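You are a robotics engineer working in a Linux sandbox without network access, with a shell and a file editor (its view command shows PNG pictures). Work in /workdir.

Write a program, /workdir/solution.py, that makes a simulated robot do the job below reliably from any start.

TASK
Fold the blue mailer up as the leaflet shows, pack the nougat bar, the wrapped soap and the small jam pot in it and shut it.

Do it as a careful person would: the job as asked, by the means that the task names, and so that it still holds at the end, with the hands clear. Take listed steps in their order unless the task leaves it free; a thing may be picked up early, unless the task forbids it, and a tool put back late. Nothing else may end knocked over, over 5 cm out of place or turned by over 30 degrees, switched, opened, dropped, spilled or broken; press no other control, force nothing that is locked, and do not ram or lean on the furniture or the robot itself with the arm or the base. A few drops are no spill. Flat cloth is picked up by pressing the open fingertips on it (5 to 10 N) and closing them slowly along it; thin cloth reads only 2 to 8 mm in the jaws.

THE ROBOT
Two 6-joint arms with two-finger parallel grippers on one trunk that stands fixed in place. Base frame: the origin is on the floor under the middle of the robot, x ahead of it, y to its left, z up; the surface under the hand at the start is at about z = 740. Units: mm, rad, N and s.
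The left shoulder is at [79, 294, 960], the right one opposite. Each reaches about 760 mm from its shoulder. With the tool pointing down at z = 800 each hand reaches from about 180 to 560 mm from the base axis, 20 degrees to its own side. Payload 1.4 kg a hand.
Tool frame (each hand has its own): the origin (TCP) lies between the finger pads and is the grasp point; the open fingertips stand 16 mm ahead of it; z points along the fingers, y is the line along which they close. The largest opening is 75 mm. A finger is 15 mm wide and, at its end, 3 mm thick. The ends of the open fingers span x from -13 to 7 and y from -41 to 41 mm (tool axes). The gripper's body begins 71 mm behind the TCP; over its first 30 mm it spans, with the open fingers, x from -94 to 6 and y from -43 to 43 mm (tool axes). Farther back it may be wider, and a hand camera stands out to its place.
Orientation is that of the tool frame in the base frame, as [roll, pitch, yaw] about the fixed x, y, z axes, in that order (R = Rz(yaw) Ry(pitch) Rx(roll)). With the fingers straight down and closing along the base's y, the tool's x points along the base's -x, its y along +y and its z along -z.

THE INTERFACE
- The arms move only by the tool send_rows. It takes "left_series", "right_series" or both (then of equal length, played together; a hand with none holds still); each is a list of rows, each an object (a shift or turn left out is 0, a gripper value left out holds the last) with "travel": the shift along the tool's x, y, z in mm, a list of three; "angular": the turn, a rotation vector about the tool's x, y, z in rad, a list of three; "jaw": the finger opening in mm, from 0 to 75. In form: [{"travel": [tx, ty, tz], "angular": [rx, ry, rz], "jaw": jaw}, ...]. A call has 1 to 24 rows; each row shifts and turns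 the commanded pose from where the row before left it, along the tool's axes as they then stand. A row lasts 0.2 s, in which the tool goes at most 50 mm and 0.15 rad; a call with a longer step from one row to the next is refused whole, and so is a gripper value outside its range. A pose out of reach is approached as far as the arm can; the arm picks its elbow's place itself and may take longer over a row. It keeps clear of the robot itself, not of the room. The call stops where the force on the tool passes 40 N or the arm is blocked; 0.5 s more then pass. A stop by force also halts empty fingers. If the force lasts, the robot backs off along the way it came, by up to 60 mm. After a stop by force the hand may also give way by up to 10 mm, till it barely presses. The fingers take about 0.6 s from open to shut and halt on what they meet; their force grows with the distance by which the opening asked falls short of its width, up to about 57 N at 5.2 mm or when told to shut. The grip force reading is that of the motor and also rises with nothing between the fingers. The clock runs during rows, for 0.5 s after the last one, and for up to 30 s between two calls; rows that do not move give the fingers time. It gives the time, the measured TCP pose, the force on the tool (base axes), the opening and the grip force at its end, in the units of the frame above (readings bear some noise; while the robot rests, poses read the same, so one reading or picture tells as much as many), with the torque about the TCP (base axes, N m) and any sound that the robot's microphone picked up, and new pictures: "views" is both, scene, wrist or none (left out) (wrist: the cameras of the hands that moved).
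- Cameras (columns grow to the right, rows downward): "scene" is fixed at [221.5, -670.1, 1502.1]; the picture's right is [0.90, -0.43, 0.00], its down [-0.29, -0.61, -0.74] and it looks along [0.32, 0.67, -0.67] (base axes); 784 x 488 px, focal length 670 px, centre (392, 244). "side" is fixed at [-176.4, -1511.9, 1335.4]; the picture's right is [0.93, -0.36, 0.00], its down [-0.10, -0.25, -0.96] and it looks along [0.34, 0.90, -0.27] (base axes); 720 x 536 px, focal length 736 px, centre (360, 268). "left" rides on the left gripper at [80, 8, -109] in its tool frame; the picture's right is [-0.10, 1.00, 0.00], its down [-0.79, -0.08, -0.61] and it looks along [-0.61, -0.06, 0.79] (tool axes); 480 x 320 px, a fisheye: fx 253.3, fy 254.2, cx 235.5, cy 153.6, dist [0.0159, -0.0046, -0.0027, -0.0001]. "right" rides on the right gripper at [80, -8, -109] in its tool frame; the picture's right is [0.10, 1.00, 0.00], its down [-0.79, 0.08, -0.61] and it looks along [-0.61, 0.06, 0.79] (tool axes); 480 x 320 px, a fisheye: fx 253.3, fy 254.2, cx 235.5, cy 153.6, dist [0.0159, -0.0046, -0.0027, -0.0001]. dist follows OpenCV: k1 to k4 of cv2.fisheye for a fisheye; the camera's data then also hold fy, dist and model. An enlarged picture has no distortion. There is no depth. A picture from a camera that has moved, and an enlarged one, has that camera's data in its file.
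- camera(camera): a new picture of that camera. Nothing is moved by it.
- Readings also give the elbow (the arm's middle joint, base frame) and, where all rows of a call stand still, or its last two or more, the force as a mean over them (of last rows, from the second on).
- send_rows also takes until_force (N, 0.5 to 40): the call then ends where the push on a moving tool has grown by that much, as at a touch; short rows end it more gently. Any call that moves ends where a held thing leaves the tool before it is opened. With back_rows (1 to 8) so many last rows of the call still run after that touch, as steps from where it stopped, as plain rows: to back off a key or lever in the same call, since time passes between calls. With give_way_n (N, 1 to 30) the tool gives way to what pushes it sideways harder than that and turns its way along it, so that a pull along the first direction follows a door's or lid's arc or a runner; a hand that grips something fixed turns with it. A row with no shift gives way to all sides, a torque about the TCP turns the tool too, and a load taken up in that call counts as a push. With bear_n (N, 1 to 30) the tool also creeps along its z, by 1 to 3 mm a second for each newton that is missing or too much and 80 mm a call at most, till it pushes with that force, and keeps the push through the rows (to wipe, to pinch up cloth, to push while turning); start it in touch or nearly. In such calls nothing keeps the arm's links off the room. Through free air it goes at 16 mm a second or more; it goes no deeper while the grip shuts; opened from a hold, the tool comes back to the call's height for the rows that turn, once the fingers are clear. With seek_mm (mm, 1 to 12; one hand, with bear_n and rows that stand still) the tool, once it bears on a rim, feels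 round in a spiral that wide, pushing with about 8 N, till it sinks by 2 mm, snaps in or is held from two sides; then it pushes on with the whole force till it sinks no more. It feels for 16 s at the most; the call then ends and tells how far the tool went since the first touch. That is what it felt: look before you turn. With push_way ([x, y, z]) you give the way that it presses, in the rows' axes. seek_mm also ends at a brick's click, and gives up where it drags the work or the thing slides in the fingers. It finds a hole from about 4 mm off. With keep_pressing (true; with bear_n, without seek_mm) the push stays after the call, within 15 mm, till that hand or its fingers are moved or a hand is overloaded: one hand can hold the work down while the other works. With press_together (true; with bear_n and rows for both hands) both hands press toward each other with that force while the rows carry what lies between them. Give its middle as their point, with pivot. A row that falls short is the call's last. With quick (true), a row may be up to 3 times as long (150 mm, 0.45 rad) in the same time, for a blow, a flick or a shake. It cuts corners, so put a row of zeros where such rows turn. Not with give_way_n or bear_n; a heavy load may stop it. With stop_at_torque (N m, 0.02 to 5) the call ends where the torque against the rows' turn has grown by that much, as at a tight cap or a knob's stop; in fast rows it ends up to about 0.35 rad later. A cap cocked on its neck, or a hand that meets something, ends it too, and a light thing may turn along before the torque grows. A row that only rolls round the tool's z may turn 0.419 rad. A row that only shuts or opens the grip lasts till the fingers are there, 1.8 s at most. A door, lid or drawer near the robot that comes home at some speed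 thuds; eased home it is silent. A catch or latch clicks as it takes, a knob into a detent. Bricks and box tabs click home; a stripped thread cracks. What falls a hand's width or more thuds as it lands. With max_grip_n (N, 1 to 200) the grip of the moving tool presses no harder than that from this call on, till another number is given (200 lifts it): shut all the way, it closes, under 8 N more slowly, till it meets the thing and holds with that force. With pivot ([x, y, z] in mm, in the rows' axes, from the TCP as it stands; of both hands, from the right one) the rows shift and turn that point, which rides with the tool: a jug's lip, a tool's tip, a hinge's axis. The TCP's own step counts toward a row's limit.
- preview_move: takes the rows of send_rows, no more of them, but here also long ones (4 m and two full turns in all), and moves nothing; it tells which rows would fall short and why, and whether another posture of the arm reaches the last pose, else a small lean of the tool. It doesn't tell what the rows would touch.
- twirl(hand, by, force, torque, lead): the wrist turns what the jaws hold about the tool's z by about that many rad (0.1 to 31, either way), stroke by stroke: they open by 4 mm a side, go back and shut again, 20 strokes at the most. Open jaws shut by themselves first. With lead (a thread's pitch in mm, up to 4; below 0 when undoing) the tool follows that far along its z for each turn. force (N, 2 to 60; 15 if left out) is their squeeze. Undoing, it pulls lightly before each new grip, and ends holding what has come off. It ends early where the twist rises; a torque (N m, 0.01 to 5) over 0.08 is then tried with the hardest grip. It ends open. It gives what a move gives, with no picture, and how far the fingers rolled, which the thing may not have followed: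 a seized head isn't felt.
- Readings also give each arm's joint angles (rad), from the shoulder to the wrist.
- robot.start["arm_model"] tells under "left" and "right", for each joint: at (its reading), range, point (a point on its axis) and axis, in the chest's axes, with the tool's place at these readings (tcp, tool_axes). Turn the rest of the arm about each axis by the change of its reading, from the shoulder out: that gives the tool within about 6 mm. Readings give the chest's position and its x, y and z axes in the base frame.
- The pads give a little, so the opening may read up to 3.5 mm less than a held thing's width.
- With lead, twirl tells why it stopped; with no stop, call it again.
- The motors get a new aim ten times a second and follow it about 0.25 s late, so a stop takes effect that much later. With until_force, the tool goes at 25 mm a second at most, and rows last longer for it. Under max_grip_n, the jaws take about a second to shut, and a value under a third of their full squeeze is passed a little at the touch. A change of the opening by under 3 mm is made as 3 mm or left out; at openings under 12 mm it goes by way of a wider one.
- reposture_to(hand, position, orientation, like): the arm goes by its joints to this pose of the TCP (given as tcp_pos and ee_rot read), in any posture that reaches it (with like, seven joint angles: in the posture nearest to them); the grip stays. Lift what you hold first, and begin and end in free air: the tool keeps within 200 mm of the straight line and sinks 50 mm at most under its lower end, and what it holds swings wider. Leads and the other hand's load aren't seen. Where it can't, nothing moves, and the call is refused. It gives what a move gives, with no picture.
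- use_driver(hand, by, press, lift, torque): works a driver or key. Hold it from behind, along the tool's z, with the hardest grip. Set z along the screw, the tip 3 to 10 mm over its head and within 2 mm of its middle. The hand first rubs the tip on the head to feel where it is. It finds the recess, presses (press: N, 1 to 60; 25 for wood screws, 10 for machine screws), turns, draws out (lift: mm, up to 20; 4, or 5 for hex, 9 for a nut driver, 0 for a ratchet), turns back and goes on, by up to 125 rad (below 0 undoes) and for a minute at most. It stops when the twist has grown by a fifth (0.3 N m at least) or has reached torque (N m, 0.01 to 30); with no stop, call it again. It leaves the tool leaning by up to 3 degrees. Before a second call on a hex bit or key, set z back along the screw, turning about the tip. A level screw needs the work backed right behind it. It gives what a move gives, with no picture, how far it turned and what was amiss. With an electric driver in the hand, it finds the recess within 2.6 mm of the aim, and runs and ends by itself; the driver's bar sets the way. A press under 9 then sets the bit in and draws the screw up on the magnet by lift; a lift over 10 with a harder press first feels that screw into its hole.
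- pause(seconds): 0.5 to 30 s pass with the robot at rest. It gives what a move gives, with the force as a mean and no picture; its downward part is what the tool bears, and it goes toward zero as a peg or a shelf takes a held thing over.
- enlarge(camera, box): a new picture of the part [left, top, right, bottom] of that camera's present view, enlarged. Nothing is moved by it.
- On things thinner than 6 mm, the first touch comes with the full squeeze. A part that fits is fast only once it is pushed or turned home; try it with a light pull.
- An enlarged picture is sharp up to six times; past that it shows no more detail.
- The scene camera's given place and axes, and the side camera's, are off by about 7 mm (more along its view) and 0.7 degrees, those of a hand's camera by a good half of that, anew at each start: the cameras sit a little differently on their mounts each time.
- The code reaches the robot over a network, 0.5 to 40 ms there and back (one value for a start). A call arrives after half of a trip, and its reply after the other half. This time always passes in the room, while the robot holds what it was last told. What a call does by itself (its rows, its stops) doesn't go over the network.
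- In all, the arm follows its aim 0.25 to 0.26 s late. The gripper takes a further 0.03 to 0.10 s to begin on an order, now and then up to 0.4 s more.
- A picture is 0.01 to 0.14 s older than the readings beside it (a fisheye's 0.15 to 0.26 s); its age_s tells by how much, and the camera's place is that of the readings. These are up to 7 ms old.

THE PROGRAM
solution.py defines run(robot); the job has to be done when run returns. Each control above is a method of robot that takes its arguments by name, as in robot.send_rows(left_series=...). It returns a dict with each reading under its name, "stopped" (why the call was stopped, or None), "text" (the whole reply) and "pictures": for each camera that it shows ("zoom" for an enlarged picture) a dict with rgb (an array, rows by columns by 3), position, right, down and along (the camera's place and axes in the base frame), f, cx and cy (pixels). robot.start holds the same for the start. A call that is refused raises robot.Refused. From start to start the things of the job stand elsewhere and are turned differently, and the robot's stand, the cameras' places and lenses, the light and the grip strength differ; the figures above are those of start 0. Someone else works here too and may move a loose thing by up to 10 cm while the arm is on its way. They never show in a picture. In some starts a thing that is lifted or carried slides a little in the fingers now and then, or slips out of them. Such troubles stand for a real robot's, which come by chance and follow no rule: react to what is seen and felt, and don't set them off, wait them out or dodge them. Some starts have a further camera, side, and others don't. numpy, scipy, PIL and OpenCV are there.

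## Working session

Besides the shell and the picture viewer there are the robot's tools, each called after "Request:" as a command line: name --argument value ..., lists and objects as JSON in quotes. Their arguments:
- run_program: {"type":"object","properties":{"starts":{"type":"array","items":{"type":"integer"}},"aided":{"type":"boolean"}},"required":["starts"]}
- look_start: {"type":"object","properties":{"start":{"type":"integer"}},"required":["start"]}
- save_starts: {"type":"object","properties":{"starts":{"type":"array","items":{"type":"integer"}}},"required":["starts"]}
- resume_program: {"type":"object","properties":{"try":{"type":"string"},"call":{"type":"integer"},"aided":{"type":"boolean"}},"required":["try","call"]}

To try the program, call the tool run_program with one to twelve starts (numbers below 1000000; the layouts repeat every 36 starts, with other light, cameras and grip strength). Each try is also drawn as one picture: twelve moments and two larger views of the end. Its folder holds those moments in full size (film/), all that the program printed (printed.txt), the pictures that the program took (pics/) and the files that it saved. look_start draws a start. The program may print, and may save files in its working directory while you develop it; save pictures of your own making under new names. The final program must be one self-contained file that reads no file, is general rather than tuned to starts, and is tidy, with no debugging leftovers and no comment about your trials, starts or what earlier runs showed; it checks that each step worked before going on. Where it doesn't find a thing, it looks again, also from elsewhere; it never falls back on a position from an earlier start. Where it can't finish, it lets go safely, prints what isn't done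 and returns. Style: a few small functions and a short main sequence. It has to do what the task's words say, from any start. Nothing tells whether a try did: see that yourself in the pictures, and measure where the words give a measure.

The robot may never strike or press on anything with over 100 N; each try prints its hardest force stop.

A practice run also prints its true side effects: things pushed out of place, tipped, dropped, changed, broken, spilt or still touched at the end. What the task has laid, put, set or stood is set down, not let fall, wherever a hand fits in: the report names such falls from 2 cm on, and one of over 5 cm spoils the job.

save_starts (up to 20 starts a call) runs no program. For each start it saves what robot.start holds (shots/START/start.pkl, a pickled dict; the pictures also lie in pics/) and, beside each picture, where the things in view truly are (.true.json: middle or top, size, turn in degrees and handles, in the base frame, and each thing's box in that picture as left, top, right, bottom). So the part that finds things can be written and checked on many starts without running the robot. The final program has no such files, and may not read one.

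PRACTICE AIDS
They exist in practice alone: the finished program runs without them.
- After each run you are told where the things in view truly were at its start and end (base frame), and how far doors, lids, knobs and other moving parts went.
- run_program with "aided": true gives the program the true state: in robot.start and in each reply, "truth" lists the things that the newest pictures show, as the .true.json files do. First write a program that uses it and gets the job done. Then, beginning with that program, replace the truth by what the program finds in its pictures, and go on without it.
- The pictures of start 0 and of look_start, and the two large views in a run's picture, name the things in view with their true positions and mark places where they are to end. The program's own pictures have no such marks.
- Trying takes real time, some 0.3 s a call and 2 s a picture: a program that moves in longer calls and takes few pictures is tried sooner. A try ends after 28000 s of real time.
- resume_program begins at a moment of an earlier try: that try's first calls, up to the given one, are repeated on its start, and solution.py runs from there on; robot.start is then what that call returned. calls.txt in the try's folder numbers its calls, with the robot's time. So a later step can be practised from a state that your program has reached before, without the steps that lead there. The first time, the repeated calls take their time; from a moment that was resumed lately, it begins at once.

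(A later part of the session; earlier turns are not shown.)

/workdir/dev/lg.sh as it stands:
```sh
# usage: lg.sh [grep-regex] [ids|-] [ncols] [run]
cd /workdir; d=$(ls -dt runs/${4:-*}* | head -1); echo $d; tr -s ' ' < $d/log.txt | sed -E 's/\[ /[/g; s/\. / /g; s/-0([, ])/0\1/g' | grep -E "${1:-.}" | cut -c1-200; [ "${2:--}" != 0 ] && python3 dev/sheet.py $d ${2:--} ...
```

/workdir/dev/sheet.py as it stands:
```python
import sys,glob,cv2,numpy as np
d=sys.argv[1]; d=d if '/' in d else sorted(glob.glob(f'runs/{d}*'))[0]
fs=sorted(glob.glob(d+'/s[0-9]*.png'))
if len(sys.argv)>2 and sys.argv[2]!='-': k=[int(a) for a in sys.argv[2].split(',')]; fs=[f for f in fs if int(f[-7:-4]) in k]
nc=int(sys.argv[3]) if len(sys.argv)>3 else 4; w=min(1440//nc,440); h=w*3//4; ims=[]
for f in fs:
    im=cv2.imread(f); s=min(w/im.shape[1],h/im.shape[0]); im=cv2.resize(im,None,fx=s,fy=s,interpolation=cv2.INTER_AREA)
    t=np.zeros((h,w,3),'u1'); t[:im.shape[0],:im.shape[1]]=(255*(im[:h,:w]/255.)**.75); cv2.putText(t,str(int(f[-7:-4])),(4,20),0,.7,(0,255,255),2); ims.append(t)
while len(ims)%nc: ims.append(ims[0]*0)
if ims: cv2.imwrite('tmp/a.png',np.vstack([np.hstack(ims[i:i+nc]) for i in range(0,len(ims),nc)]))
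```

Request:
run_program --starts '[10,0,24,27,9,14,21,35]' --aided true

```text
start 10: the program ran to its end; ended at 304 s after 202 calls; force stops 1, the hardest at 40 N; side effects: none; picture: runs/063_start10/film.png
truly, at the start (base frame, mm): blue mailer middle [474.0, -308.0, 741.0], turned -117.0 degrees; nougat bar middle [711.0, -30.0, 748.0], turned 100.0 degrees; blue mailer inside top [478.0, -310.0, 743.0], turned -117.0 degrees; wrapped soap middle [497.0, 14.0, 750.0], turned 66.0 degrees; small jam pot middle [417.0, -14.0, 755.0], turned -51.0 degrees; blue mailer right front ear middle [346.0, -373.0, 741.0], turned to -0.0 degrees (shut 90.0, open 0.0); blue mailer front wall middle [397.0, -269.0, 741.0], turned to 0.0 degrees (shut 90.0, open 0.0); blue mailer right outer wall middle [418.0, -419.0, 741.0], turned to -0.0 degrees (shut 90.0, open 0.0); blue mailer right wall top middle [403.0, -449.0, 741.0], turned to 0.0 degrees (shut 90.0, open 0.0); blue mailer right inner wall middle [388.0, -479.0, 741.0], turned to 0.0 degrees (shut 90.0, open 0.0); blue mailer left front ear middle [449.0, -167.0, 741.0], turned to -0.0 degrees (shut 90.0, open 0.0); blue mailer right back ear middle [499.0, -450.0, 741.0], turned to 0.0 degrees (shut 90.0, open 0.0); blue mailer left outer wall middle [530.0, -198.0, 741.0], turned to -0.0 degrees (shut 90.0, open 0.0); blue mailer back wall middle [552.0, -348.0, 741.0], turned to -0.0 degrees (shut 90.0, open 0.0); blue mailer left wall top middle [545.0, -168.0, 741.0], turned to 0.0 degrees (shut 90.0, open 0.0); blue mailer left back ear middle [602.0, -244.0, 741.0], turned to 0.0 degrees (shut 90.0, open 0.0)
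truly, at the end (base frame, mm): blue mailer middle [396.0, -176.0, 741.0], turned -119.0 degrees; nougat bar middle [711.0, -30.0, 748.0], turned 100.0 degrees; blue mailer inside top [400.0, -178.0, 743.0], turned -119.0 degrees; wrapped soap middle [497.0, 14.0, 750.0], turned 66.0 degrees; small jam pot middle [417.0, -14.0, 755.0], turned -51.0 degrees; blue mailer right lid wing middle [420.0, -309.0, 854.0], turned to 0.2 degrees (shut 90.0, open 0.0); blue mailer right inner wall middle [304.0, -344.0, 744.0], turned to 1.1 degrees (shut 90.0, open 0.0); blue mailer right wall top middle [320.0, -314.0, 742.0], turned to 1.2 degrees (shut 90.0, open 0.0); blue mailer right back ear middle [387.0, -275.0, 776.0], turned to 86.9 degrees (shut 90.0, open 0.0); blue mailer right front ear middle [310.0, -232.0, 779.0], turned to 88.9 degrees (shut 90.0, open 0.0); blue mailer right outer wall middle [336.0, -285.0, 742.0], turned to 0.8 degrees (shut 90.0, open 0.0); blue mailer tuck flap middle [488.0, -227.0, 933.0], turned to 0.5 degrees (shut 90.0, open 0.0); blue mailer lid middle [471.0, -217.0, 854.0], turned to -0.2 degrees (shut 90.0, open 0.0); blue mailer back wall middle [452.0, -207.0, 771.0], turned to 75.7 degrees (shut 90.0, open 0.0); blue mailer front wall middle [334.0, -142.0, 768.0], turned to 61.0 degrees (shut 90.0, open 0.0); blue mailer left lid wing middle [521.0, -126.0, 854.0], turned to 0.0 degrees (shut 90.0, open 0.0)
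truly, parts that move: blue mailer right front ear turns from 90 (shut) to 0 (open) degrees: -0 at the start, -2.6 to 172 on the way, 88.9 at the end; blue mailer front wall turns from 90 (shut) to 0 (open) degrees: 0 at the start, 0 to 138 on the way, 61 at the end; blue mailer right outer wall turns from 90 (shut) to 0 (open) degrees: -0 at the start, -1.1 to 3.4 on the way, 0.8 at the end; blue mailer right wall top turns from 90 (shut) to 0 (open) degrees: 0 at the start, 0 to 1.4 on the way, 1.2 at the end; blue mailer right inner wall turns from 90 (shut) to 0 (open) degrees: 0 at the start, 0 to 1.1 on the way, 1.1 at the end; blue mailer left front ear turns from 90 (shut) to 0 (open) degrees: -0 at the start, -2.6 to 164.6 on the way, 87.4 at the end; blue mailer right back ear turns from 90 (shut) to 0 (open) degrees: 0 at the start, -1.3 to 170.9 on the way, 86.9 at the end; blue mailer left outer wall turns from 90 (shut) to 0 (open) degrees: -0 at the start, -4.5 to 90.5 on the way, 51.5 at the end
Stopped: the left hand met something. Not done: folding it, packing the goods, shutting the lid

start 0: the program ran to its end; ended at 491 s after 321 calls; force stops 0; side effects: none; picture: runs/063_start0/film.png
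truly, at the start (base frame, mm): blue mailer middle [346.0, -114.0, 741.0], turned -109.0 degrees; nougat bar middle [480.0, 195.0, 748.0], turned 162.0 degrees; blue mailer inside top [350.0, -116.0, 743.0], turned -109.0 degrees; wrapped soap middle [369.0, 214.0, 750.0], turned 94.0 degrees; small jam pot middle [298.0, 192.0, 755.0], turned 128.0 degrees; blue mailer front wall middle [264.0, -86.0, 741.0], turned to 0.0 degrees (shut 90.0, open 0.0); blue mailer left front ear middle [302.0, 22.0, 741.0], turned to -0.0 degrees (shut 90.0, open 0.0); blue mailer right front ear middle [228.0, -195.0, 741.0], turned to -0.0 degrees (shut 90.0, open 0.0); blue mailer back wall middle [429.0, -143.0, 741.0], turned to -0.0 degrees (shut 90.0, open 0.0); blue mailer left outer wall middle [386.0, 3.0, 741.0], turned to -0.0 degrees (shut 90.0, open 0.0); blue mailer right outer wall middle [306.0, -232.0, 741.0], turned to -0.0 degrees (shut 90.0, open 0.0); blue mailer left wall top middle [397.0, 35.0, 741.0], turned to 0.0 degrees (shut 90.0, open 0.0); blue mailer right wall top middle [295.0, -264.0, 741.0], turned to 0.0 degrees (shut 90.0, open 0.0); blue mailer left back ear middle [464.0, -34.0, 741.0], turned to 0.0 degrees (shut 90.0, open 0.0); blue mailer right back ear middle [390.0, -251.0, 741.0], turned to 0.0 degrees (shut 90.0, open 0.0); blue mailer left inner wall middle [408.0, 66.0, 741.0], turned to 0.0 degrees (shut 90.0, open 0.0)
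truly, at the end (base frame, mm): blue mailer middle [381.0, -86.0, 741.0], turned -90.0 degrees; blue mailer right wall top middle [381.0, -177.0, 803.0], turned to 79.9 degrees (shut 90.0, open 0.0); blue mailer right outer wall middle [381.0, -180.0, 772.0], turned to 89.6 degrees (shut 90.0, open 0.0); blue mailer right inner wall middle [381.0, -173.0, 774.0], turned to 99.3 degrees (shut 90.0, open 0.0); blue mailer right lid wing middle [381.0, -167.0, 778.0], turned to 94.5 degrees (shut 90.0, open 0.0); blue mailer lid middle [381.0, -86.0, 800.0], turned to 90.9 degrees (shut 90.0, open 0.0); blue mailer front wall middle [324.0, -86.0, 772.0], turned to 89.1 degrees (shut 90.0, open 0.0); blue mailer tuck flap middle [327.0, -86.0, 771.0], turned to 88.7 degrees (shut 90.0, open 0.0); blue mailer back wall middle [437.0, -87.0, 772.0], turned to 91.3 degrees (shut 90.0, open 0.0); blue mailer left wall top middle [382.0, 4.0, 803.0], turned to 78.4 degrees (shut 90.0, open 0.0); blue mailer left outer wall middle [382.0, 7.0, 772.0], turned to 89.7 degrees (shut 90.0, open 0.0); blue mailer left lid wing middle [382.0, -10.0, 779.0], turned to 103.3 degrees (shut 90.0, open 0.0); blue mailer left inner wall middle [382.0, 0.0, 774.0], turned to 100.8 degrees (shut 90.0, open 0.0)
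truly, parts that move: blue mailer front wall turns from 90 (shut) to 0 (open) degrees: 0 at the start, 0 to 138.3 on the way, 89.1 at the end; blue mailer left front ear turns from 90 (shut) to 0 (open) degrees: -0 at the start, -2.7 to 166.8 on the way, 89.5 at the end; blue mailer right front ear turns from 90 (shut) to 0 (open) degrees: -0 at the start, -2.8 to 172 on the way, 89.5 at the end; blue mailer back wall turns from 90 (shut) to 0 (open) degrees: -0 at the start, -0 to 91.3 on the way, 91.3 at the end; blue mailer left outer wall turns from 90 (shut) to 0 (open) degrees: -0 at the start, -6.5 to 91.2 on the way, 89.7 at the end; blue mailer right outer wall turns from 90 (shut) to 0 (open) degrees: -0 at the start, -1.2 to 90.4 on the way, 89.6 at the end; blue mailer left wall top turns from 90 (shut) to 0 (open) degrees: 0 at the start, -1.5 to 84.1 on the way, 78.4 at the end; blue mailer right wall top turns from 90 (shut) to 0 (open) degrees: 0 at the start, 0 to 98.9 on the way, 79.9 at the end
The mailer is folded, packed and shut.

start 24: the program ran to its end; ended at 321 s after 214 calls; force stops 4, the hardest at 45 N; side effects: none; picture: runs/063_start24/film.png
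truly, at the start (base frame, mm): blue mailer middle [468.0, -321.0, 741.0], turned -71.0 degrees; nougat bar middle [713.0, 8.0, 748.0], turned 112.0 degrees; blue mailer inside top [472.0, -320.0, 743.0], turned -71.0 degrees; wrapped soap middle [512.0, 6.0, 750.0], turned 34.0 degrees; small jam pot middle [486.0, 124.0, 755.0], turned 117.0 degrees; blue mailer left front ear middle [350.0, -240.0, 741.0], turned to -0.0 degrees (shut 90.0, open 0.0); blue mailer left outer wall middle [428.0, -204.0, 741.0], turned to -0.0 degrees (shut 90.0, open 0.0); blue mailer left wall top middle [417.0, -172.0, 741.0], turned to 0.0 degrees (shut 90.0, open 0.0); blue mailer left inner wall middle [407.0, -140.0, 741.0], turned to 0.0 degrees (shut 90.0, open 0.0); blue mailer front wall middle [386.0, -349.0, 741.0], turned to 0.0 degrees (shut 90.0, open 0.0); blue mailer left back ear middle [512.0, -185.0, 741.0], turned to 0.0 degrees (shut 90.0, open 0.0); blue mailer back wall middle [551.0, -293.0, 741.0], turned to -0.0 degrees (shut 90.0, open 0.0); blue mailer right front ear middle [423.0, -458.0, 741.0], turned to -0.0 degrees (shut 90.0, open 0.0); blue mailer right outer wall middle [508.0, -439.0, 741.0], turned to -0.0 degrees (shut 90.0, open 0.0); blue mailer left lid wing middle [599.0, -167.0, 741.0], turned to 0.0 degrees (shut 90.0, open 0.0); blue mailer right wall top middle [518.0, -471.0, 741.0], turned to 0.0 degrees (shut 90.0, open 0.0)
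truly, at the end (base frame, mm): blue mailer middle [398.0, -180.0, 741.0], turned -111.0 degrees; nougat bar middle [713.0, 8.0, 748.0], turned 112.0 degrees; blue mailer inside top [401.0, -182.0, 743.0], turned -111.0 degrees; wrapped soap middle [512.0, 6.0, 750.0], turned 34.0 degrees; small jam pot middle [486.0, 124.0, 755.0], turned 117.0 degrees; blue mailer right lid wing middle [439.0, -309.0, 854.0], turned to 0.2 degrees (shut 90.0, open 0.0); blue mailer right inner wall middle [328.0, -358.0, 744.0], turned to 1.3 degrees (shut 90.0, open 0.0); blue mailer right wall top middle [340.0, -327.0, 742.0], turned to 1.2 degrees (shut 90.0, open 0.0); blue mailer right front ear middle [313.0, -248.0, 780.0], turned to 79.8 degrees (shut 90.0, open 0.0); blue mailer right back ear middle [401.0, -279.0, 776.0], turned to 88.2 degrees (shut 90.0, open 0.0); blue mailer right outer wall middle [352.0, -295.0, 742.0], turned to 0.5 degrees (shut 90.0, open 0.0); blue mailer tuck flap middle [497.0, -219.0, 933.0], turned to 0.7 degrees (shut 90.0, open 0.0); blue mailer lid middle [477.0, -211.0, 854.0], turned to -1.1 degrees (shut 90.0, open 0.0); blue mailer front wall middle [328.0, -153.0, 766.0], turned to 53.4 degrees (shut 90.0, open 0.0); blue mailer back wall middle [457.0, -203.0, 771.0], turned to 76.0 degrees (shut 90.0, open 0.0); blue mailer left lid wing middle [515.0, -114.0, 854.0], turned to 0.4 degrees (shut 90.0, open 0.0)
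truly, parts that move: blue mailer left front ear turns from 90 (shut) to 0 (open) degrees: -0 at the start, -3.1 to 167.1 on the way, 82 at the end; blue mailer left outer wall turns from 90 (shut) to 0 (open) degrees: -0 at the start, -5 to 90.5 on the way, 50 at the end; blue mailer left wall top turns from 90 (shut) to 0 (open) degrees: 0 at the start, -0.7 to 45.8 on the way, 20.6 at the end; blue mailer left inner wall turns from 90 (shut) to 0 (open) degrees: 0 at the start, -0.3 to 110.2 on the way, 62.1 at the end; blue mailer front wall turns from 90 (shut) to 0 (open) degrees: 0 at the start, 0 to 138.4 on the way, 53.4 at the end; blue mailer left back ear turns from 90 (shut) to 0 (open) degrees: 0 at the start, -0.3 to 171.9 on the way, 87.7 at the end; blue mailer back wall turns from 90 (shut) to 0 (open) degrees: -0 at the start, -0.9 to 92.4 on the way, 76 at the end; blue mailer right front ear turns from 90 (shut) to 0 (open) degrees: -0 at the start, -3.1 to 172 on the way, 79.8 at the end
Stopped: the left wall did not roll over. Not done: folding it, packing the goods, shutting the lid

start 27: the program ran to its end; ended at 330 s after 228 calls; force stops 1, the hardest at 40 N; side effects: none; picture: runs/063_start27/film.png
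truly, at the start (base frame, mm): blue mailer middle [424.0, -146.0, 741.0], turned -40.0 degrees; nougat bar middle [572.0, 187.0, 748.0], turned 148.0 degrees; blue mailer inside top [426.0, -143.0, 743.0], turned -40.0 degrees; wrapped soap middle [340.0, 123.0, 750.0], turned 9.0 degrees; small jam pot middle [447.0, 122.0, 755.0], turned -174.0 degrees; blue mailer left front ear middle [281.0, -137.0, 741.0], turned to -0.0 degrees (shut 90.0, open 0.0); blue mailer left outer wall middle [329.0, -66.0, 741.0], turned to -0.0 degrees (shut 90.0, open 0.0); blue mailer left wall top middle [303.0, -44.0, 741.0], turned to 0.0 degrees (shut 90.0, open 0.0); blue mailer left inner wall middle [278.0, -23.0, 741.0], turned to 0.0 degrees (shut 90.0, open 0.0); blue mailer front wall middle [368.0, -212.0, 741.0], turned to 0.0 degrees (shut 90.0, open 0.0); blue mailer left back ear middle [391.0, -6.0, 741.0], turned to 0.0 degrees (shut 90.0, open 0.0); blue mailer back wall middle [480.0, -79.0, 741.0], turned to -0.0 degrees (shut 90.0, open 0.0); blue mailer left lid wing middle [455.0, 54.0, 741.0], turned to 0.0 degrees (shut 90.0, open 0.0); blue mailer right front ear middle [456.0, -285.0, 741.0], turned to -0.0 degrees (shut 90.0, open 0.0); blue mailer right outer wall middle [518.0, -226.0, 741.0], turned to -0.0 degrees (shut 90.0, open 0.0); blue mailer lid middle [535.0, -14.0, 741.0], turned to -0.0 degrees (shut 90.0, open 0.0)
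truly, at the end (base frame, mm): blue mailer middle [394.0, -183.0, 741.0], turned -119.0 degrees; nougat bar middle [572.0, 187.0, 748.0], turned 148.0 degrees; blue mailer inside top [398.0, -185.0, 743.0], turned -119.0 degrees; wrapped soap middle [340.0, 123.0, 750.0], turned 9.0 degrees; small jam pot middle [447.0, 122.0, 755.0], turned -174.0 degrees; blue mailer right lid wing middle [418.0, -315.0, 855.0], turned to 0.2 degrees (shut 90.0, open 0.0); blue mailer right inner wall middle [302.0, -350.0, 743.0], turned to 1.1 degrees (shut 90.0, open 0.0); blue mailer right wall top middle [318.0, -321.0, 742.0], turned to 1.1 degrees (shut 90.0, open 0.0); blue mailer right back ear middle [385.0, -281.0, 776.0], turned to 88.0 degrees (shut 90.0, open 0.0); blue mailer right front ear middle [307.0, -238.0, 779.0], turned to 88.3 degrees (shut 90.0, open 0.0); blue mailer right outer wall middle [334.0, -291.0, 742.0], turned to 0.3 degrees (shut 90.0, open 0.0); blue mailer tuck flap middle [485.0, -233.0, 933.0], turned to 0.5 degrees (shut 90.0, open 0.0); blue mailer lid middle [468.0, -223.0, 854.0], turned to -0.2 degrees (shut 90.0, open 0.0); blue mailer back wall middle [450.0, -214.0, 771.0], turned to 76.2 degrees (shut 90.0, open 0.0); blue mailer front wall middle [331.0, -148.0, 767.0], turned to 59.2 degrees (shut 90.0, open 0.0); blue mailer left lid wing middle [519.0, -132.0, 855.0], turned to 0.0 degrees (shut 90.0, open 0.0)
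truly, parts that move: blue mailer left front ear turns from 90 (shut) to 0 (open) degrees: -0 at the start, -3.6 to 165.4 on the way, 87.2 at the end; blue mailer left outer wall turns from 90 (shut) to 0 (open) degrees: -0 at the start, -5.9 to 90.7 on the way, 51.3 at the end; blue mailer left wall top turns from 90 (shut) to 0 (open) degrees: 0 at the start, -1 to 57.9 on the way, 30.6 at the end; blue mailer left inner wall turns from 90 (shut) to 0 (open) degrees: 0 at the start, -0.4 to 122.8 on the way, 72.3 at the end; blue mailer front wall turns from 90 (shut) to 0 (open) degrees: 0 at the start, 0 to 139 on the way, 59.2 at the end; blue mailer left back ear turns from 90 (shut) to 0 (open) degrees: 0 at the start, -0.8 to 172 on the way, 83.9 at the end; blue mailer back wall turns from 90 (shut) to 0 (open) degrees: -0 at the start, -1 to 90.4 on the way, 76.2 at the end; blue mailer left lid wing turns from 90 (shut) to 0 (open) degrees: 0 at the start, 0 to 0 on the way, 0 at the end
Stopped: the left hand met something. Not done: folding it, packing the goods, shutting the lid

start 9: the program ran to its end; ended at 307 s after 205 calls; force stops 0; side effects: none; picture: runs/063_start9/film.png
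truly, at the start (base frame, mm): blue mailer middle [318.0, -105.0, 741.0], turned -128.0 degrees; nougat bar middle [407.0, 189.0, 748.0], turned -56.0 degrees; blue mailer inside top [321.0, -107.0, 743.0], turned -128.0 degrees; wrapped soap middle [219.0, 210.0, 750.0], turned 26.0 degrees; small jam pot middle [326.0, 184.0, 755.0], turned -81.0 degrees; blue mailer front wall middle [249.0, -52.0, 741.0], turned to 0.0 degrees (shut 90.0, open 0.0); blue mailer left front ear middle [320.0, 39.0, 741.0], turned to -0.0 degrees (shut 90.0, open 0.0); blue mailer left inner wall middle [434.0, 47.0, 741.0], turned to 0.0 degrees (shut 90.0, open 0.0); blue mailer left wall top middle [414.0, 21.0, 741.0], turned to 0.0 degrees (shut 90.0, open 0.0); blue mailer left outer wall middle [393.0, -6.0, 741.0], turned to -0.0 degrees (shut 90.0, open 0.0); blue mailer right front ear middle [180.0, -144.0, 741.0], turned to -0.0 degrees (shut 90.0, open 0.0); blue mailer right outer wall middle [242.0, -203.0, 741.0], turned to -0.0 degrees (shut 90.0, open 0.0); blue mailer back wall middle [387.0, -158.0, 741.0], turned to -0.0 degrees (shut 90.0, open 0.0); blue mailer right wall top middle [221.0, -230.0, 741.0], turned to 0.0 degrees (shut 90.0, open 0.0); blue mailer left back ear middle [455.0, -66.0, 741.0], turned to 0.0 degrees (shut 90.0, open 0.0); blue mailer right back ear middle [315.0, -248.0, 741.0], turned to 0.0 degrees (shut 90.0, open 0.0)
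truly, at the end (base frame, mm): blue mailer middle [405.0, -168.0, 741.0], turned -121.0 degrees; nougat bar middle [407.0, 189.0, 748.0], turned -56.0 degrees; blue mailer inside top [408.0, -171.0, 743.0], turned -121.0 degrees; blue mailer right lid wing middle [424.0, -303.0, 854.0], turned to 0.1 degrees (shut 90.0, open 0.0); blue mailer right inner wall middle [305.0, -332.0, 742.0], turned to -0.0 degrees (shut 90.0, open 0.0); blue mailer right wall top middle [323.0, -303.0, 742.0], turned to -0.1 degrees (shut 90.0, open 0.0); blue mailer right back ear middle [391.0, -268.0, 776.0], turned to 84.1 degrees (shut 90.0, open 0.0); blue mailer right outer wall middle [340.0, -274.0, 742.0], turned to 0.4 degrees (shut 90.0, open 0.0); blue mailer right front ear middle [312.0, -216.0, 780.0], turned to 91.0 degrees (shut 90.0, open 0.0); blue mailer tuck flap middle [496.0, -224.0, 933.0], turned to 0.6 degrees (shut 90.0, open 0.0); blue mailer lid middle [479.0, -213.0, 854.0], turned to -0.2 degrees (shut 90.0, open 0.0); blue mailer back wall middle [460.0, -202.0, 771.0], turned to 75.2 degrees (shut 90.0, open 0.0); blue mailer front wall middle [341.0, -129.0, 765.0], turned to 52.5 degrees (shut 90.0, open 0.0); blue mailer left lid wing middle [533.0, -124.0, 854.0], turned to 0.0 degrees (shut 90.0, open 0.0); blue mailer left back ear middle [489.0, -108.0, 776.0], turned to 78.6 degrees (shut 90.0, open 0.0); blue mailer left front ear middle [406.0, -62.0, 780.0], turned to 87.5 degrees (shut 90.0, open 0.0)
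truly, parts that move: blue mailer front wall turns from 90 (shut) to 0 (open) degrees: 0 at the start, 0 to 137.2 on the way, 52.5 at the end; blue mailer left front ear turns from 90 (shut) to 0 (open) degrees: -0 at the start, -1.8 to 165.8 on the way, 87.5 at the end; blue mailer left inner wall turns from 90 (shut) to 0 (open) degrees: 0 at the start, -1.4 to 0.2 on the way, 0.2 at the end; blue mailer left wall top turns from 90 (shut) to 0 (open) degrees: 0 at the start, -1.6 to 0.3 on the way, 0.3 at the end; blue mailer left outer wall turns from 90 (shut) to 0 (open) degrees: -0 at the start, -7.5 to 1.4 on the way, 0.2 at the end; blue mailer right front ear turns from 90 (shut) to 0 (open) degrees: -0 at the start, -1.8 to 172 on the way, 91 at the end; blue mailer right outer wall turns from 90 (shut) to 0 (open) degrees: -0 at the start, -0.7 to 0.6 on the way, 0.4 at the end; blue mailer back wall turns from 90 (shut) to 0 (open) degrees: -0 at the start, -0.5 to 92.4 on the way, 75.2 at the end
Stopped: the left wall did not roll over. Not done: folding it, packing the goods, shutting the lid

start 14: the program ran to its end; ended at 298 s after 211 calls; force stops 1, the hardest at 43 N; side effects: none; picture: runs/063_start14/film.png
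truly, at the start (base frame, mm): blue mailer middle [340.0, -13.0, 741.0], turned -85.0 degrees; nougat bar middle [656.0, 179.0, 748.0], turned 156.0 degrees; blue mailer inside top [344.0, -12.0, 743.0], turned -85.0 degrees; wrapped soap middle [426.0, 208.0, 750.0], turned -96.0 degrees; small jam pot middle [552.0, 200.0, 755.0], turned -74.0 degrees; blue mailer front wall middle [253.0, -20.0, 741.0], turned to 0.0 degrees (shut 90.0, open 0.0); blue mailer right front ear middle [264.0, -134.0, 741.0], turned to -0.0 degrees (shut 90.0, open 0.0); blue mailer left inner wall middle [324.0, 178.0, 741.0], turned to 0.0 degrees (shut 90.0, open 0.0); blue mailer left wall top middle [327.0, 145.0, 741.0], turned to 0.0 degrees (shut 90.0, open 0.0); blue mailer left outer wall middle [330.0, 111.0, 741.0], turned to -0.0 degrees (shut 90.0, open 0.0); blue mailer right outer wall middle [350.0, -136.0, 741.0], turned to -0.0 degrees (shut 90.0, open 0.0); blue mailer left front ear middle [245.0, 95.0, 741.0], turned to -0.0 degrees (shut 90.0, open 0.0); blue mailer right wall top middle [352.0, -170.0, 741.0], turned to 0.0 degrees (shut 90.0, open 0.0); blue mailer left back ear middle [416.0, 109.0, 741.0], turned to 0.0 degrees (shut 90.0, open 0.0); blue mailer back wall middle [427.0, -6.0, 741.0], turned to -0.0 degrees (shut 90.0, open 0.0); blue mailer right inner wall middle [355.0, -203.0, 741.0], turned to 0.0 degrees (shut 90.0, open 0.0)
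truly, at the end (base frame, mm): blue mailer middle [393.0, -183.0, 741.0], turned -120.0 degrees; nougat bar middle [656.0, 179.0, 748.0], turned 156.0 degrees; blue mailer inside top [397.0, -185.0, 743.0], turned -120.0 degrees; wrapped soap middle [426.0, 208.0, 750.0], turned -96.0 degrees; small jam pot middle [552.0, 200.0, 755.0], turned -74.0 degrees; blue mailer right lid wing middle [414.0, -315.0, 855.0], turned to 0.3 degrees (shut 90.0, open 0.0); blue mailer right inner wall middle [299.0, -350.0, 744.0], turned to 1.3 degrees (shut 90.0, open 0.0); blue mailer right wall top middle [316.0, -321.0, 742.0], turned to 1.2 degrees (shut 90.0, open 0.0); blue mailer right back ear middle [382.0, -282.0, 775.0], turned to 87.7 degrees (shut 90.0, open 0.0); blue mailer right front ear middle [305.0, -237.0, 779.0], turned to 88.7 degrees (shut 90.0, open 0.0); blue mailer right outer wall middle [332.0, -291.0, 742.0], turned to 0.8 degrees (shut 90.0, open 0.0); blue mailer tuck flap middle [482.0, -234.0, 934.0], turned to 0.5 degrees (shut 90.0, open 0.0); blue mailer lid middle [466.0, -224.0, 854.0], turned to -0.9 degrees (shut 90.0, open 0.0); blue mailer back wall middle [448.0, -215.0, 771.0], turned to 77.1 degrees (shut 90.0, open 0.0); blue mailer front wall middle [330.0, -148.0, 767.0], turned to 57.9 degrees (shut 90.0, open 0.0); blue mailer left lid wing middle [517.0, -134.0, 855.0], turned to 0.0 degrees (shut 90.0, open 0.0)
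truly, parts that move: blue mailer front wall turns from 90 (shut) to 0 (open) degrees: 0 at the start, 0 to 137.6 on the way, 57.9 at the end; blue mailer right front ear turns from 90 (shut) to 0 (open) degrees: -0 at the start, -2.2 to 172 on the way, 88.7 at the end; blue mailer left inner wall turns from 90 (shut) to 0 (open) degrees: 0 at the start, 0 to 123.9 on the way, 71.9 at the end; blue mailer left wall top turns from 90 (shut) to 0 (open) degrees: 0 at the start, -0.3 to 55 on the way, 31.3 at the end; blue mailer left outer wall turns from 90 (shut) to 0 (open) degrees: -0 at the start, -3.8 to 90.6 on the way, 51.6 at the end; blue mailer right outer wall turns from 90 (shut) to 0 (open) degrees: -0 at the start, -1.1 to 3.9 on the way, 0.8 at the end; blue mailer left front ear turns from 90 (shut) to 0 (open) degrees: -0 at the start, -2.1 to 164.4 on the way, 87 at the end; blue mailer right wall top turns from 90 (shut) to 0 (open) degrees: 0 at the start, 0 to 1.7 on the way, 1.2 at the end
Stopped: the left hand met something. Not done: folding it, packing the goods, shutting the lid

start 21: the program ran to its end; ended at 296 s after 193 calls; force stops 0; side effects: none; picture: runs/063_start21/film.png
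truly, at the start (base frame, mm): blue mailer middle [482.0, -168.0, 741.0], turned -59.0 degrees; nougat bar middle [624.0, 104.0, 748.0], turned 9.0 degrees; blue mailer inside top [485.0, -166.0, 743.0], turned -59.0 degrees; wrapped soap middle [482.0, 64.0, 750.0], turned -88.0 degrees; small jam pot middle [396.0, 137.0, 755.0], turned -25.0 degrees; blue mailer left inner wall middle [382.0, -5.0, 741.0], turned to 0.0 degrees (shut 90.0, open 0.0); blue mailer left front ear middle [349.0, -114.0, 741.0], turned to -0.0 degrees (shut 90.0, open 0.0); blue mailer left wall top middle [400.0, -33.0, 741.0], turned to 0.0 degrees (shut 90.0, open 0.0); blue mailer left outer wall middle [417.0, -62.0, 741.0], turned to -0.0 degrees (shut 90.0, open 0.0); blue mailer front wall middle [408.0, -213.0, 741.0], turned to 0.0 degrees (shut 90.0, open 0.0); blue mailer left back ear middle [495.0, -25.0, 741.0], turned to 0.0 degrees (shut 90.0, open 0.0); blue mailer left lid wing middle [575.0, 12.0, 741.0], turned to 0.0 degrees (shut 90.0, open 0.0); blue mailer right front ear middle [469.0, -311.0, 741.0], turned to -0.0 degrees (shut 90.0, open 0.0); blue mailer back wall middle [556.0, -122.0, 741.0], turned to -0.0 degrees (shut 90.0, open 0.0); blue mailer right outer wall middle [547.0, -274.0, 741.0], turned to -0.0 degrees (shut 90.0, open 0.0); blue mailer right wall top middle [564.0, -303.0, 741.0], turned to 0.0 degrees (shut 90.0, open 0.0)
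truly, at the end (base frame, mm): blue mailer middle [419.0, -178.0, 741.0], turned -120.0 degrees; nougat bar middle [624.0, 104.0, 748.0], turned 9.0 degrees; blue mailer inside top [423.0, -180.0, 743.0], turned -120.0 degrees; wrapped soap middle [468.0, 71.0, 750.0], turned -108.0 degrees; small jam pot middle [396.0, 137.0, 755.0], turned -25.0 degrees; blue mailer right lid wing middle [440.0, -311.0, 855.0], turned to 0.0 degrees (shut 90.0, open 0.0); blue mailer right inner wall middle [324.0, -344.0, 744.0], turned to 1.3 degrees (shut 90.0, open 0.0); blue mailer right wall top middle [340.0, -315.0, 742.0], turned to 1.2 degrees (shut 90.0, open 0.0); blue mailer right back ear middle [407.0, -277.0, 776.0], turned to 86.4 degrees (shut 90.0, open 0.0); blue mailer right front ear middle [327.0, -229.0, 780.0], turned to 90.3 degrees (shut 90.0, open 0.0); blue mailer right outer wall middle [357.0, -286.0, 742.0], turned to 0.6 degrees (shut 90.0, open 0.0); blue mailer tuck flap middle [509.0, -230.0, 933.0], turned to 0.5 degrees (shut 90.0, open 0.0); blue mailer lid middle [492.0, -220.0, 854.0], turned to -0.9 degrees (shut 90.0, open 0.0); blue mailer back wall middle [474.0, -210.0, 771.0], turned to 76.6 degrees (shut 90.0, open 0.0); blue mailer front wall middle [354.0, -141.0, 765.0], turned to 52.3 degrees (shut 90.0, open 0.0); blue mailer left lid wing middle [544.0, -130.0, 855.0], turned to 0.0 degrees (shut 90.0, open 0.0)
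truly, parts that move: blue mailer left inner wall turns from 90 (shut) to 0 (open) degrees: 0 at the start, -0.2 to 5 on the way, 0.1 at the end; blue mailer left front ear turns from 90 (shut) to 0 (open) degrees: -0 at the start, -3.2 to 166 on the way, 87.2 at the end; blue mailer left wall top turns from 90 (shut) to 0 (open) degrees: 0 at the start, -0.6 to 5.6 on the way, -0.3 at the end; blue mailer left outer wall turns from 90 (shut) to 0 (open) degrees: -0 at the start, -4.7 to 8.4 on the way, 4.3 at the end; blue mailer front wall turns from 90 (shut) to 0 (open) degrees: 0 at the start, 0 to 138.7 on the way, 52.3 at the end; blue mailer left back ear turns from 90 (shut) to 0 (open) degrees: 0 at the start, -0.6 to 172 on the way, 87.5 at the end; blue mailer left lid wing turns from 90 (shut) to 0 (open) degrees: 0 at the start, 0 to 0 on the way, 0 at the end; blue mailer right front ear turns from 90 (shut) to 0 (open) degrees: -0 at the start, -3.2 to 172 on the way, 90.3 at the end
Stopped: the left wall did not roll over. Not done: folding it, packing the goods, shutting the lid

start 35: the program ran to its end; ended at 284 s after 191 calls; force stops 0; side effects: none; picture: runs/063_start35/film.png
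truly, at the start (base frame, mm): blue mailer middle [425.0, -181.0, 741.0], turned -101.0 degrees; nougat bar middle [761.0, 147.0, 748.0], turned -63.0 degrees; blue mailer inside top [429.0, -182.0, 743.0], turned -101.0 degrees; wrapped soap middle [453.0, 91.0, 750.0], turned -162.0 degrees; small jam pot middle [591.0, 83.0, 755.0], turned -2.0 degrees; blue mailer front wall middle [340.0, -164.0, 741.0], turned to -0.0 degrees (shut 90.0, open 0.0); blue mailer right front ear middle [319.0, -277.0, 741.0], turned to -0.0 degrees (shut 90.0, open 0.0); blue mailer right outer wall middle [401.0, -303.0, 741.0], turned to -0.0 degrees (shut 90.0, open 0.0); blue mailer right wall top middle [394.0, -336.0, 741.0], turned to 0.0 degrees (shut 90.0, open 0.0); blue mailer left front ear middle [364.0, -51.0, 741.0], turned to -0.0 degrees (shut 90.0, open 0.0); blue mailer right inner wall middle [388.0, -368.0, 741.0], turned to 0.0 degrees (shut 90.0, open 0.0); blue mailer back wall middle [511.0, -198.0, 741.0], turned to -0.0 degrees (shut 90.0, open 0.0); blue mailer right back ear middle [487.0, -310.0, 741.0], turned to 0.0 degrees (shut 90.0, open 0.0); blue mailer left outer wall middle [450.0, -59.0, 741.0], turned to -0.0 degrees (shut 90.0, open 0.0); blue mailer left wall top middle [456.0, -26.0, 741.0], turned to 0.0 degrees (shut 90.0, open 0.0); blue mailer left back ear middle [532.0, -85.0, 741.0], turned to 0.0 degrees (shut 90.0, open 0.0)
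truly, at the end (base frame, mm): blue mailer middle [486.0, -205.0, 741.0], turned -161.0 degrees; nougat bar middle [761.0, 147.0, 748.0], turned -63.0 degrees; blue mailer inside top [487.0, -209.0, 743.0], turned -161.0 degrees; wrapped soap middle [453.0, 91.0, 750.0], turned -162.0 degrees; small jam pot middle [591.0, 83.0, 755.0], turned -2.0 degrees; blue mailer right lid wing middle [415.0, -320.0, 854.0], turned to 0.2 degrees (shut 90.0, open 0.0); blue mailer tuck flap middle [521.0, -306.0, 933.0], turned to 0.3 degrees (shut 90.0, open 0.0); blue mailer right back ear middle [403.0, -278.0, 775.0], turned to 60.1 degrees (shut 90.0, open 0.0); blue mailer right inner wall middle [305.0, -267.0, 741.0], turned to -0.0 degrees (shut 90.0, open 0.0); blue mailer right wall top middle [337.0, -256.0, 742.0], turned to 0.0 degrees (shut 90.0, open 0.0); blue mailer lid middle [514.0, -286.0, 854.0], turned to -1.1 degrees (shut 90.0, open 0.0); blue mailer right outer wall middle [369.0, -245.0, 742.0], turned to 0.0 degrees (shut 90.0, open 0.0); blue mailer right front ear middle [378.0, -167.0, 777.0], turned to 89.8 degrees (shut 90.0, open 0.0); blue mailer back wall middle [507.0, -265.0, 771.0], turned to 76.1 degrees (shut 90.0, open 0.0); blue mailer left lid wing middle [613.0, -252.0, 854.0], turned to 0.0 degrees (shut 90.0, open 0.0); blue mailer front wall middle [459.0, -126.0, 755.0], turned to 26.6 degrees (shut 90.0, open 0.0)
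truly, parts that move: blue mailer front wall turns from 90 (shut) to 0 (open) degrees: -0 at the start, -0 to 139 on the way, 26.6 at the end; blue mailer right front ear turns from 90 (shut) to 0 (open) degrees: -0 at the start, -3.6 to 172 on the way, 89.8 at the end; blue mailer right outer wall turns from 90 (shut) to 0 (open) degrees: -0 at the start, -1.4 to 0.8 on the way, 0 at the end; blue mailer right wall top turns from 90 (shut) to 0 (open) degrees: 0 at the start, 0 to 0.1 on the way, 0 at the end; blue mailer left front ear turns from 90 (shut) to 0 (open) degrees: -0 at the start, -3.6 to 164.3 on the way, 72.8 at the end; blue mailer right inner wall turns from 90 (shut) to 0 (open) degrees: 0 at the start, 0 to 0 on the way, -0 at the end; blue mailer back wall turns from 90 (shut) to 0 (open) degrees: -0 at the start, -2.2 to 91.9 on the way, 76.1 at the end; blue mailer right back ear turns from 90 (shut) to 0 (open) degrees: 0 at the start, -1.3 to 172 on the way, 60.1 at the end
Stopped: the left wall did not roll over. Not done: folding it, packing the goods, shutting the lid
```

```bash
cd /workdir; for s in 10 24 27 14; do sh dev/lg.sh '' 0 4 063_start$s | sed -n '/SAVED pinch_ears/,/press_tabs/p' | grep -v "SAVED\|TEXT" | sed -E 's/(raise_side|pinch_ears|lock_side) to//' | cut -c1-140 | sed -n '3,$p' | grep -v 'to -23,-90\|,25[0-9],19\|,185,57'; echo; done
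```

```text
 LOOK 11 r pinch_ears n=88/248 d [1 0 2 -1 -3 0.] box 398,-286,-15.4 f=87.9(88.3) b=88.5(?) l=0.6(?) rfe=88.2(90.6) rbe=87.4(86.8) | 382,-27
159 r 249  -20,-90,66 e -1,2,1 F 0,0,3 w 43.7 | lfe=77 lbe=78 rbe=87 [382,-278,1] y-15 t0
160 r 250  11,-90,16 e -2,1,0 F -2,0,2 w 43.7 | lfe=77 rbe=87 lbe=78 [382,-278,1] y-15 t0
161 r 251  11,-90,13 e 0,1,3 F -6,0,14 w 2.2 | lfe=77 lbe=78 [382,-278,0] y-15 t0
162 l 253  -20,163,128 e 0,0,-2 F 5,-2,-3 w 0.0 | bw=76 lfe=76 [382,-278,1] y-15 t0
163 l 256  6,261,190 e -2,-1,0 F 2,-1,0 w 0.0 | bw=76 lfe=76 lbe=78 [383,-278,1] y-15 t0
164 r 259  -32,14,38 e -2,0,1 F 0,-1,1 w 2.2 | bw=76 [383,-173,43] y-25 t14
165 l 261  -8,113,101 e 0,1,-2 F 7,-4,-2 w 0.0 | lbe=86 [382,-176,42] y-25 t13
167 r 266  11,-90,13 e 1,3,4 F -8,-2,21 w 2.2 | liw=4 rfe=94 rbe=94 lwt=5 low=31 bw=76 lfe=88 [386,-170,3] y-24 t1
168 l 267  -8,119,80 e -1,1,0 F 4,1,0 w 69.2 | rfe=94 rbe=94 liw=6 lwt=7 low=85 bw=76 [386,-171,2] y-24 t1
169 l 269  -8,71,58 e 0,2,0 F -2,3,2 w 69.2 | lwt=56 rfe=94 liw=13 rbe=94 lbe=96 bw=76 [386,-171,2] y-24 t1
172 l 273  -8,77,17 e 7,-1,6 F 0,1,6 w 34.7 | liw=101 lwt=45 rfe=93 rbe=93 [387,-172,0] y-24 t0
173 l 275  -8,90,13 e 9,-4,4 F 4,-3,3 w 16.5 | liw=121 rfe=94 lwt=48 rbe=93 [387,-173,0] y-24 t0
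174 l 276  -8,90,15 e 8,-2,2 F 7,-4,-2 w 8.4 | liw=124 rfe=94 lwt=54 rbe=93 [387,-173,1] y-24 t0
175 l 277 press_tabs to -8,90,22 e 8,-4,0 F 0,-1,-5 w 17.9 | liw=122 rfe=94 lwt=45 rbe=94 bw=77 [387,-172,2] y-23 t1

 LOOK 15 r pinch_ears n=121/244 d [0 0 3 0 0 0.] box 406,-280,-13.0 f=88.6(88.6) b=89.6(89.7) l=0.3(?) rfe=87.1(90.4) rbe=86.3(88.1) | 410,-
188 l 278  -1,78,56 e -1,2,-7 F -5,1,4 w 0.0 | lfe=79 lbe=86 [410,-276,0] y-13 t0
 LOOK 16 r pinch_ears n=122/246 d [0 0 0 0 0 -0.] box 406,-279,-12.9 f=88.1(88.1) b=88.3(88.5) l=0.3(?) rfe=87.3(90.4) rbe=86.0(88.1) | 410,
191 r 283  -20,-90,66 e 0,1,0 F -3,0,3 w 44.1 | lfe=79 lbe=86 [410,-276,0] y-13 t0
192 r 285  10,-90,16 e 0,0,0 F -3,0,2 w 44.1 | lfe=80 lbe=86 bw=88 [410,-276,0] y-13 t0
193 r 286  10,-90,13 e 2,0,3 F -4,0,5 w 2.1 | lfe=79 lbe=86 [411,-277,0] y-12 t0
194 l 288  -20,157,131 e 2,0,-1 F 5,-3,-3 w 0.0 | lfe=79 [411,-277,0] y-12 t0
196 r 293  -39,7,38 e 0,-2,-1 F -1,0,3 w 2.1 | bw=87 fw=87 [399,-176,42] y-24 t14
197 l 296  -8,113,101 e 2,0,0 F 8,-4,-1 w 0.0 | row=5 lfe=79 bw=78 [400,-175,33] y-24 t17
199 r 300  10,-90,13 e 3,1,2 F -3,-2,12 w 2.1 | liw=8 rbe=96 lwt=8 low=25 fw=56 [397,-175,2] y-20 t1
200 l 302  -8,119,80 e 1,1,1 F 4,1,-1 w 70.0 | rbe=96 liw=6 lwt=7 low=83 lfe=85 [396,-175,2] y-19 t1
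201 l 303  -8,71,58 e 3,2,3 F -2,4,4 w 70.0 | lwt=46 rbe=97 liw=18 lfe=96 [395,-176,1] y-18 t0
202 l 306  -8,77,17 e 19,-11,27 F -8,8,29 w 39.5 | lwt=12 liw=100 rbe=95 rfe=87 [400,-183,0] y-23 t0
203 l 308  -8,90,13 e 21,-17,28 F -9,3,27 w 33.6 | lwt=11 liw=107 rbe=95 rfe=87 [400,-183,0] y-23 t0
204 l 310  -8,90,15 e 21,-15,28 F -8,3,27 w 28.3 | lwt=14 liw=110 rbe=95 rfe=87 bw=87 [400,-183,0] y-23 t0
FAIL Stuck('the left wall did not roll over')
END bar[713,8,8]y112t0 soap[512,6,10]y34t0 pot[486,124,15]y117t0
 SNAP 17 lwt=14 liw=110 rbe=95 rfe=87 bw=87 [400,-183,0] y-23 t0
 SNAP 18 lwt=14 liw=110 rbe=95 rfe=87 bw=87 [400,-183,0] y-23 t0
209 l 312 let_go to -28,90,89 e 2,-2,-1 F -3,2,-1 w 56.7 | rbe=96 liw=63 lwt=21 lfe=82 low=50 bw=87 [397,-178,1] y-19 t0
210 r 314 let_go to -14,-90,85 e 2,-1,0 F -1,-3,-2 w 30.1 | liw=62 rfe=80 lwt=21 lfe=82 low=50 fw=53 [398,-180,0] y-21 t0
211 l 315 let_go to -41,117,156 e 1,-1,-2 F 0,1,-2 w 56.7 | rfe=80 liw=62 fw=53 lwt=21 lfe=82 bw=76 [398,-180,0] y-21 t0
212 l 318 let_go to -342,475,209 e 1,0,0 F 0,0,0 w 56.7 | rfe=80 fw=53 bw=76 lfe=82 [398,-180,0] y-21 t0
213 r 319 let_go to -1,-117,157 e 2,-1,0 F 1,1,-3 w 30.1 | rfe=80 fw=53 bw=76 [398,-180,0] y-21 t0
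214 r 321 let_go to -4,-250,209 e 1,0,0 F 0,1,1 w 30.1 | rfe=80 fw=53 bw=76 [398,-180,0] y-21 t0

 LOOK 12 r pinch_ears n=88/243 d [1 0 3 0 0 0.] box 391,-284,-14.0 f=88.8(88.7) b=89.9(?) l=1.1(?) rfe=87.9(90.5) rbe=87.8(88.0) | 387,-280,
170 l 258  -3,82,55 e 0,4,-6 F 2,-2,-1 w 0.0 | lfe=72 lbe=79 [387,-280,0] y-14 t0
 LOOK 13 r pinch_ears n=91/244 d [0 0 0 0 0 0.] box 391,-285,-14.0 f=87.7(87.7) b=89.3(?) l=0.9(?) rfe=88.6(90.5) rbe=88.9(88.0) | 387,-280,
173 l 260  -4,82,56 e 0,4,-7 F 4,0,-2 w 0.0 | lfe=72 lbe=79 fw=87 [387,-280,0] y-14 t0
 LOOK 14 r pinch_ears n=90/244 d [0 0 0 0 0 -0.] box 391,-285,-14.1 f=87.2(87.3) b=88.9(?) l=1.0(?) rfe=89.0(90.5) rbe=89.7(88.0) | 387,-280
176 l 263  -5,83,57 e 0,3,-7 F 4,-1,0 w 0.0 | lfe=73 lbe=79 fw=85 [387,-280,0] y-14 t0
 LOOK 15 r pinch_ears n=91/242 d [0 0 0 0 0 0.] box 391,-286,-14.1 f=85.3(85.4) b=88.0(?) l=0.9(?) rfe=89.6(90.5) rbe=90.6(88.0) | 387,-280,
179 r 268  -20,-90,66 e 0,3,2 F -2,-1,1 w 44.5 | lfe=73 lbe=79 fw=85 [387,-280,0] y-14 t0
180 r 270  10,-90,16 e -1,1,2 F -2,0,3 w 44.5 | lfe=73 lbe=79 fw=85 [387,-280,0] y-14 t0
181 r 271  10,-90,13 e 1,1,2 F -3,-1,7 w 1.9 | lfe=72 lbe=79 fw=85 [388,-281,0] y-13 t0
182 l 272  -25,163,132 e 1,0,-2 F 3,-1,-4 w 0.0 | fw=85 bw=77 lfe=72 [388,-281,1] y-13 t0
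184 r 278  -40,12,38 e -3,0,-1 F 0,0,-4 w 1.9 | rfe=87 fw=85 bw=77 [382,-172,43] y-26 t14
185 l 280  -8,113,101 e -1,0,-2 F 5,-4,-1 w 0.0 | fw=85 [380,-174,42] y-25 t13
187 r 285  10,-90,13 e 1,2,2 F -4,-3,12 w 1.9 | liw=8 lwt=9 low=28 fw=86 lfe=87 bw=78 [384,-172,3] y-24 t2
188 l 286  -8,119,80 e -1,1,1 F 0,1,2 w 69.8 | lwt=7 liw=6 low=87 [384,-172,3] y-24 t1
189 l 288  -8,71,58 e 2,2,1 F -6,4,4 w 69.8 | lwt=56 liw=13 lfe=96 lbe=95 fw=86 [384,-172,1] y-24 t1
190 l 290  -8,77,17 e 6,-2,7 F -6,3,3 w 37.1 | lwt=56 rfe=92 rbe=92 lbe=92 fw=86 [382,-176,0] y-23 t0
199 l 302  -8,90,13 e 8,-2,5 F 5,-2,1 w 11.2 | liw=122 rfe=93 lwt=55 rbe=93 fw=86 [383,-177,1] y-23 t1
200 l 303  -8,90,15 e 8,-1,3 F -1,1,0 w 8.3 | liw=123 rfe=93 lwt=57 rbe=93 fw=86 [383,-177,1] y-23 t1
201 l 304 press_tabs to -8,90,22 e 3,-2,0 F 1,-1,-3 w 17.0 | liw=120 lwt=51 rfe=93 rbe=92 fw=86 [382,-175,2] y-23 t1

 LOOK 10 r pinch_ears n=115/245 d [1 1 2 -1 -3 -0.] box 391,-295,-14.6 f=84.3(84.4) b=80.5(?) l=-4.6(?) rfe=88.5(90.8) rbe=88.2(87.7) | 389,
154 l 229  1,85,52 e -3,0,-4 F -2,2,4 w 0.0 | lfe=75 lbe=76 fw=84 [389,-292,0] y-14 t0
 LOOK 11 r pinch_ears n=124/244 d [-1 -1 0 0 0 -1.] box 391,-295,-14.5 f=83.9(84.1) b=79.2(?) l=-3.3(?) rfe=88.8(90.8) rbe=87.4(87.7) | 389,
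157 l 231  4,85,50 e -2,1,-3 F -4,2,4 w 0.0 | lfe=76 lbe=76 fw=86 [389,-292,0] y-14 t0
 LOOK 12 r pinch_ears n=128/246 d [0 0 0 0 0 -0.] box 391,-295,-14.5 f=85.4(86.0) b=78.2(?) l=-2.1(?) rfe=88.4(90.8) rbe=86.9(87.7) | 389,-2
160 l 233  6,84,48 e -4,-1,-1 F -4,3,6 w 0.0 | lfe=77 lbe=78 fw=86 [389,-292,0] y-14 t0
 LOOK 13 r pinch_ears n=129/247 d [0 0 0 0 0 -0.] box 391,-294,-14.4 f=85.3(85.6) b=77.1(?) l=-1.4(?) rfe=88.1(90.8) rbe=86.5(87.7) | 389,-2
163 l 235  8,84,46 e -5,0,2 F 0,0,6 w 0.0 | lfe=78 lbe=78 fw=85 [389,-292,0] y-15 t0
 LOOK 14 r pinch_ears n=127/246 d [0 0 -1 0 0 -0.] box 391,-294,-14.7 f=85.2(85.4) b=76.4(?) l=-0.9(?) rfe=88.1(90.8) rbe=86.3(87.7) | 389,-
166 l 237  10,84,43 e -4,-2,5 F -4,2,8 w 0.0 | lfe=78 lbe=78 fw=85 [390,-293,0] y-15 t0
 LOOK 15 r pinch_ears n=129/245 d [0 0 -1 1 -1 -0.] box 392,-296,-15.1 f=85.2(85.3) b=75.7(?) l=-0.5(?) rfe=88.1(90.8) rbe=86.0(87.7) | 390,
169 r 243  -19,-90,66 e -1,0,1 F -1,0,3 w 43.7 | lfe=78 lbe=78 fw=85 [390,-293,0] y-15 t0
170 r 244  11,-90,16 e -3,-1,2 F -2,1,3 w 43.7 | lfe=78 lbe=78 fw=85 [390,-293,0] y-15 t0
171 r 245  11,-90,13 e 1,-2,3 F -4,1,11 w 2.2 | lfe=77 lbe=76 fw=86 [392,-294,0] y-15 t0
172 l 247  -12,165,118 e 0,-1,-2 F 4,-1,-3 w 0.0 | fw=86 bw=76 lfe=76 [392,-294,0] y-15 t0
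173 l 250  -4,268,192 e -1,1,1 F -4,2,-1 w 0.0 | fw=86 bw=76 lfe=76 lbe=76 [392,-294,1] y-15 t0
174 r 252  -44,21,39 e -1,-2,-1 F -2,-1,2 w 2.2 | fw=86 bw=76 [382,-177,43] y-25 t14
175 l 255  -8,113,101 e -1,-3,-1 F 3,-3,0 w 0.0 | row=4 fw=86 [380,-178,42] y-24 t14
177 r 259  11,-90,13 e 1,-1,3 F -8,-3,21 w 2.2 | liw=8 rfe=94 rbe=93 lwt=9 low=26 fw=86 bw=76 lfe=87 [382,-177,2] y-23 t1
178 l 261  -8,119,80 e 2,0,1 F 1,2,2 w 69.1 | rfe=94 liw=6 rbe=93 lwt=7 low=85 fw=86 [383,-177,2] y-23 t1
179 l 263  -8,71,58 e 3,1,3 F -3,3,3 w 69.1 | lwt=54 liw=13 rfe=94 rbe=93 lfe=94 lbe=95 fw=86 [383,-177,2] y-23 t1
180 l 265  -8,77,17 e 8,-3,9 F -2,2,7 w 36.9 | liw=92 lwt=51 rfe=93 rbe=93 lbe=92 fw=86 bw=77 [384,-178,0] y-24 t0
181 l 267  -8,90,13 e 10,-5,7 F 5,-3,3 w 14.9 | liw=120 lwt=51 rfe=94 rbe=93 fw=86 [384,-179,0] y-24 t0
182 l 268  -8,90,15 e 9,-3,5 F -1,-1,0 w 8.4 | liw=124 lwt=55 rfe=94 rbe=93 fw=86 [383,-179,0] y-24 t0
183 l 269 press_tabs to -8,90,22 e 8,-6,3 F 5,-2,0 w 18.0 | liw=122 lwt=45 rfe=94 rbe=93 fw=86 [383,-178,2] y-23 t1
```

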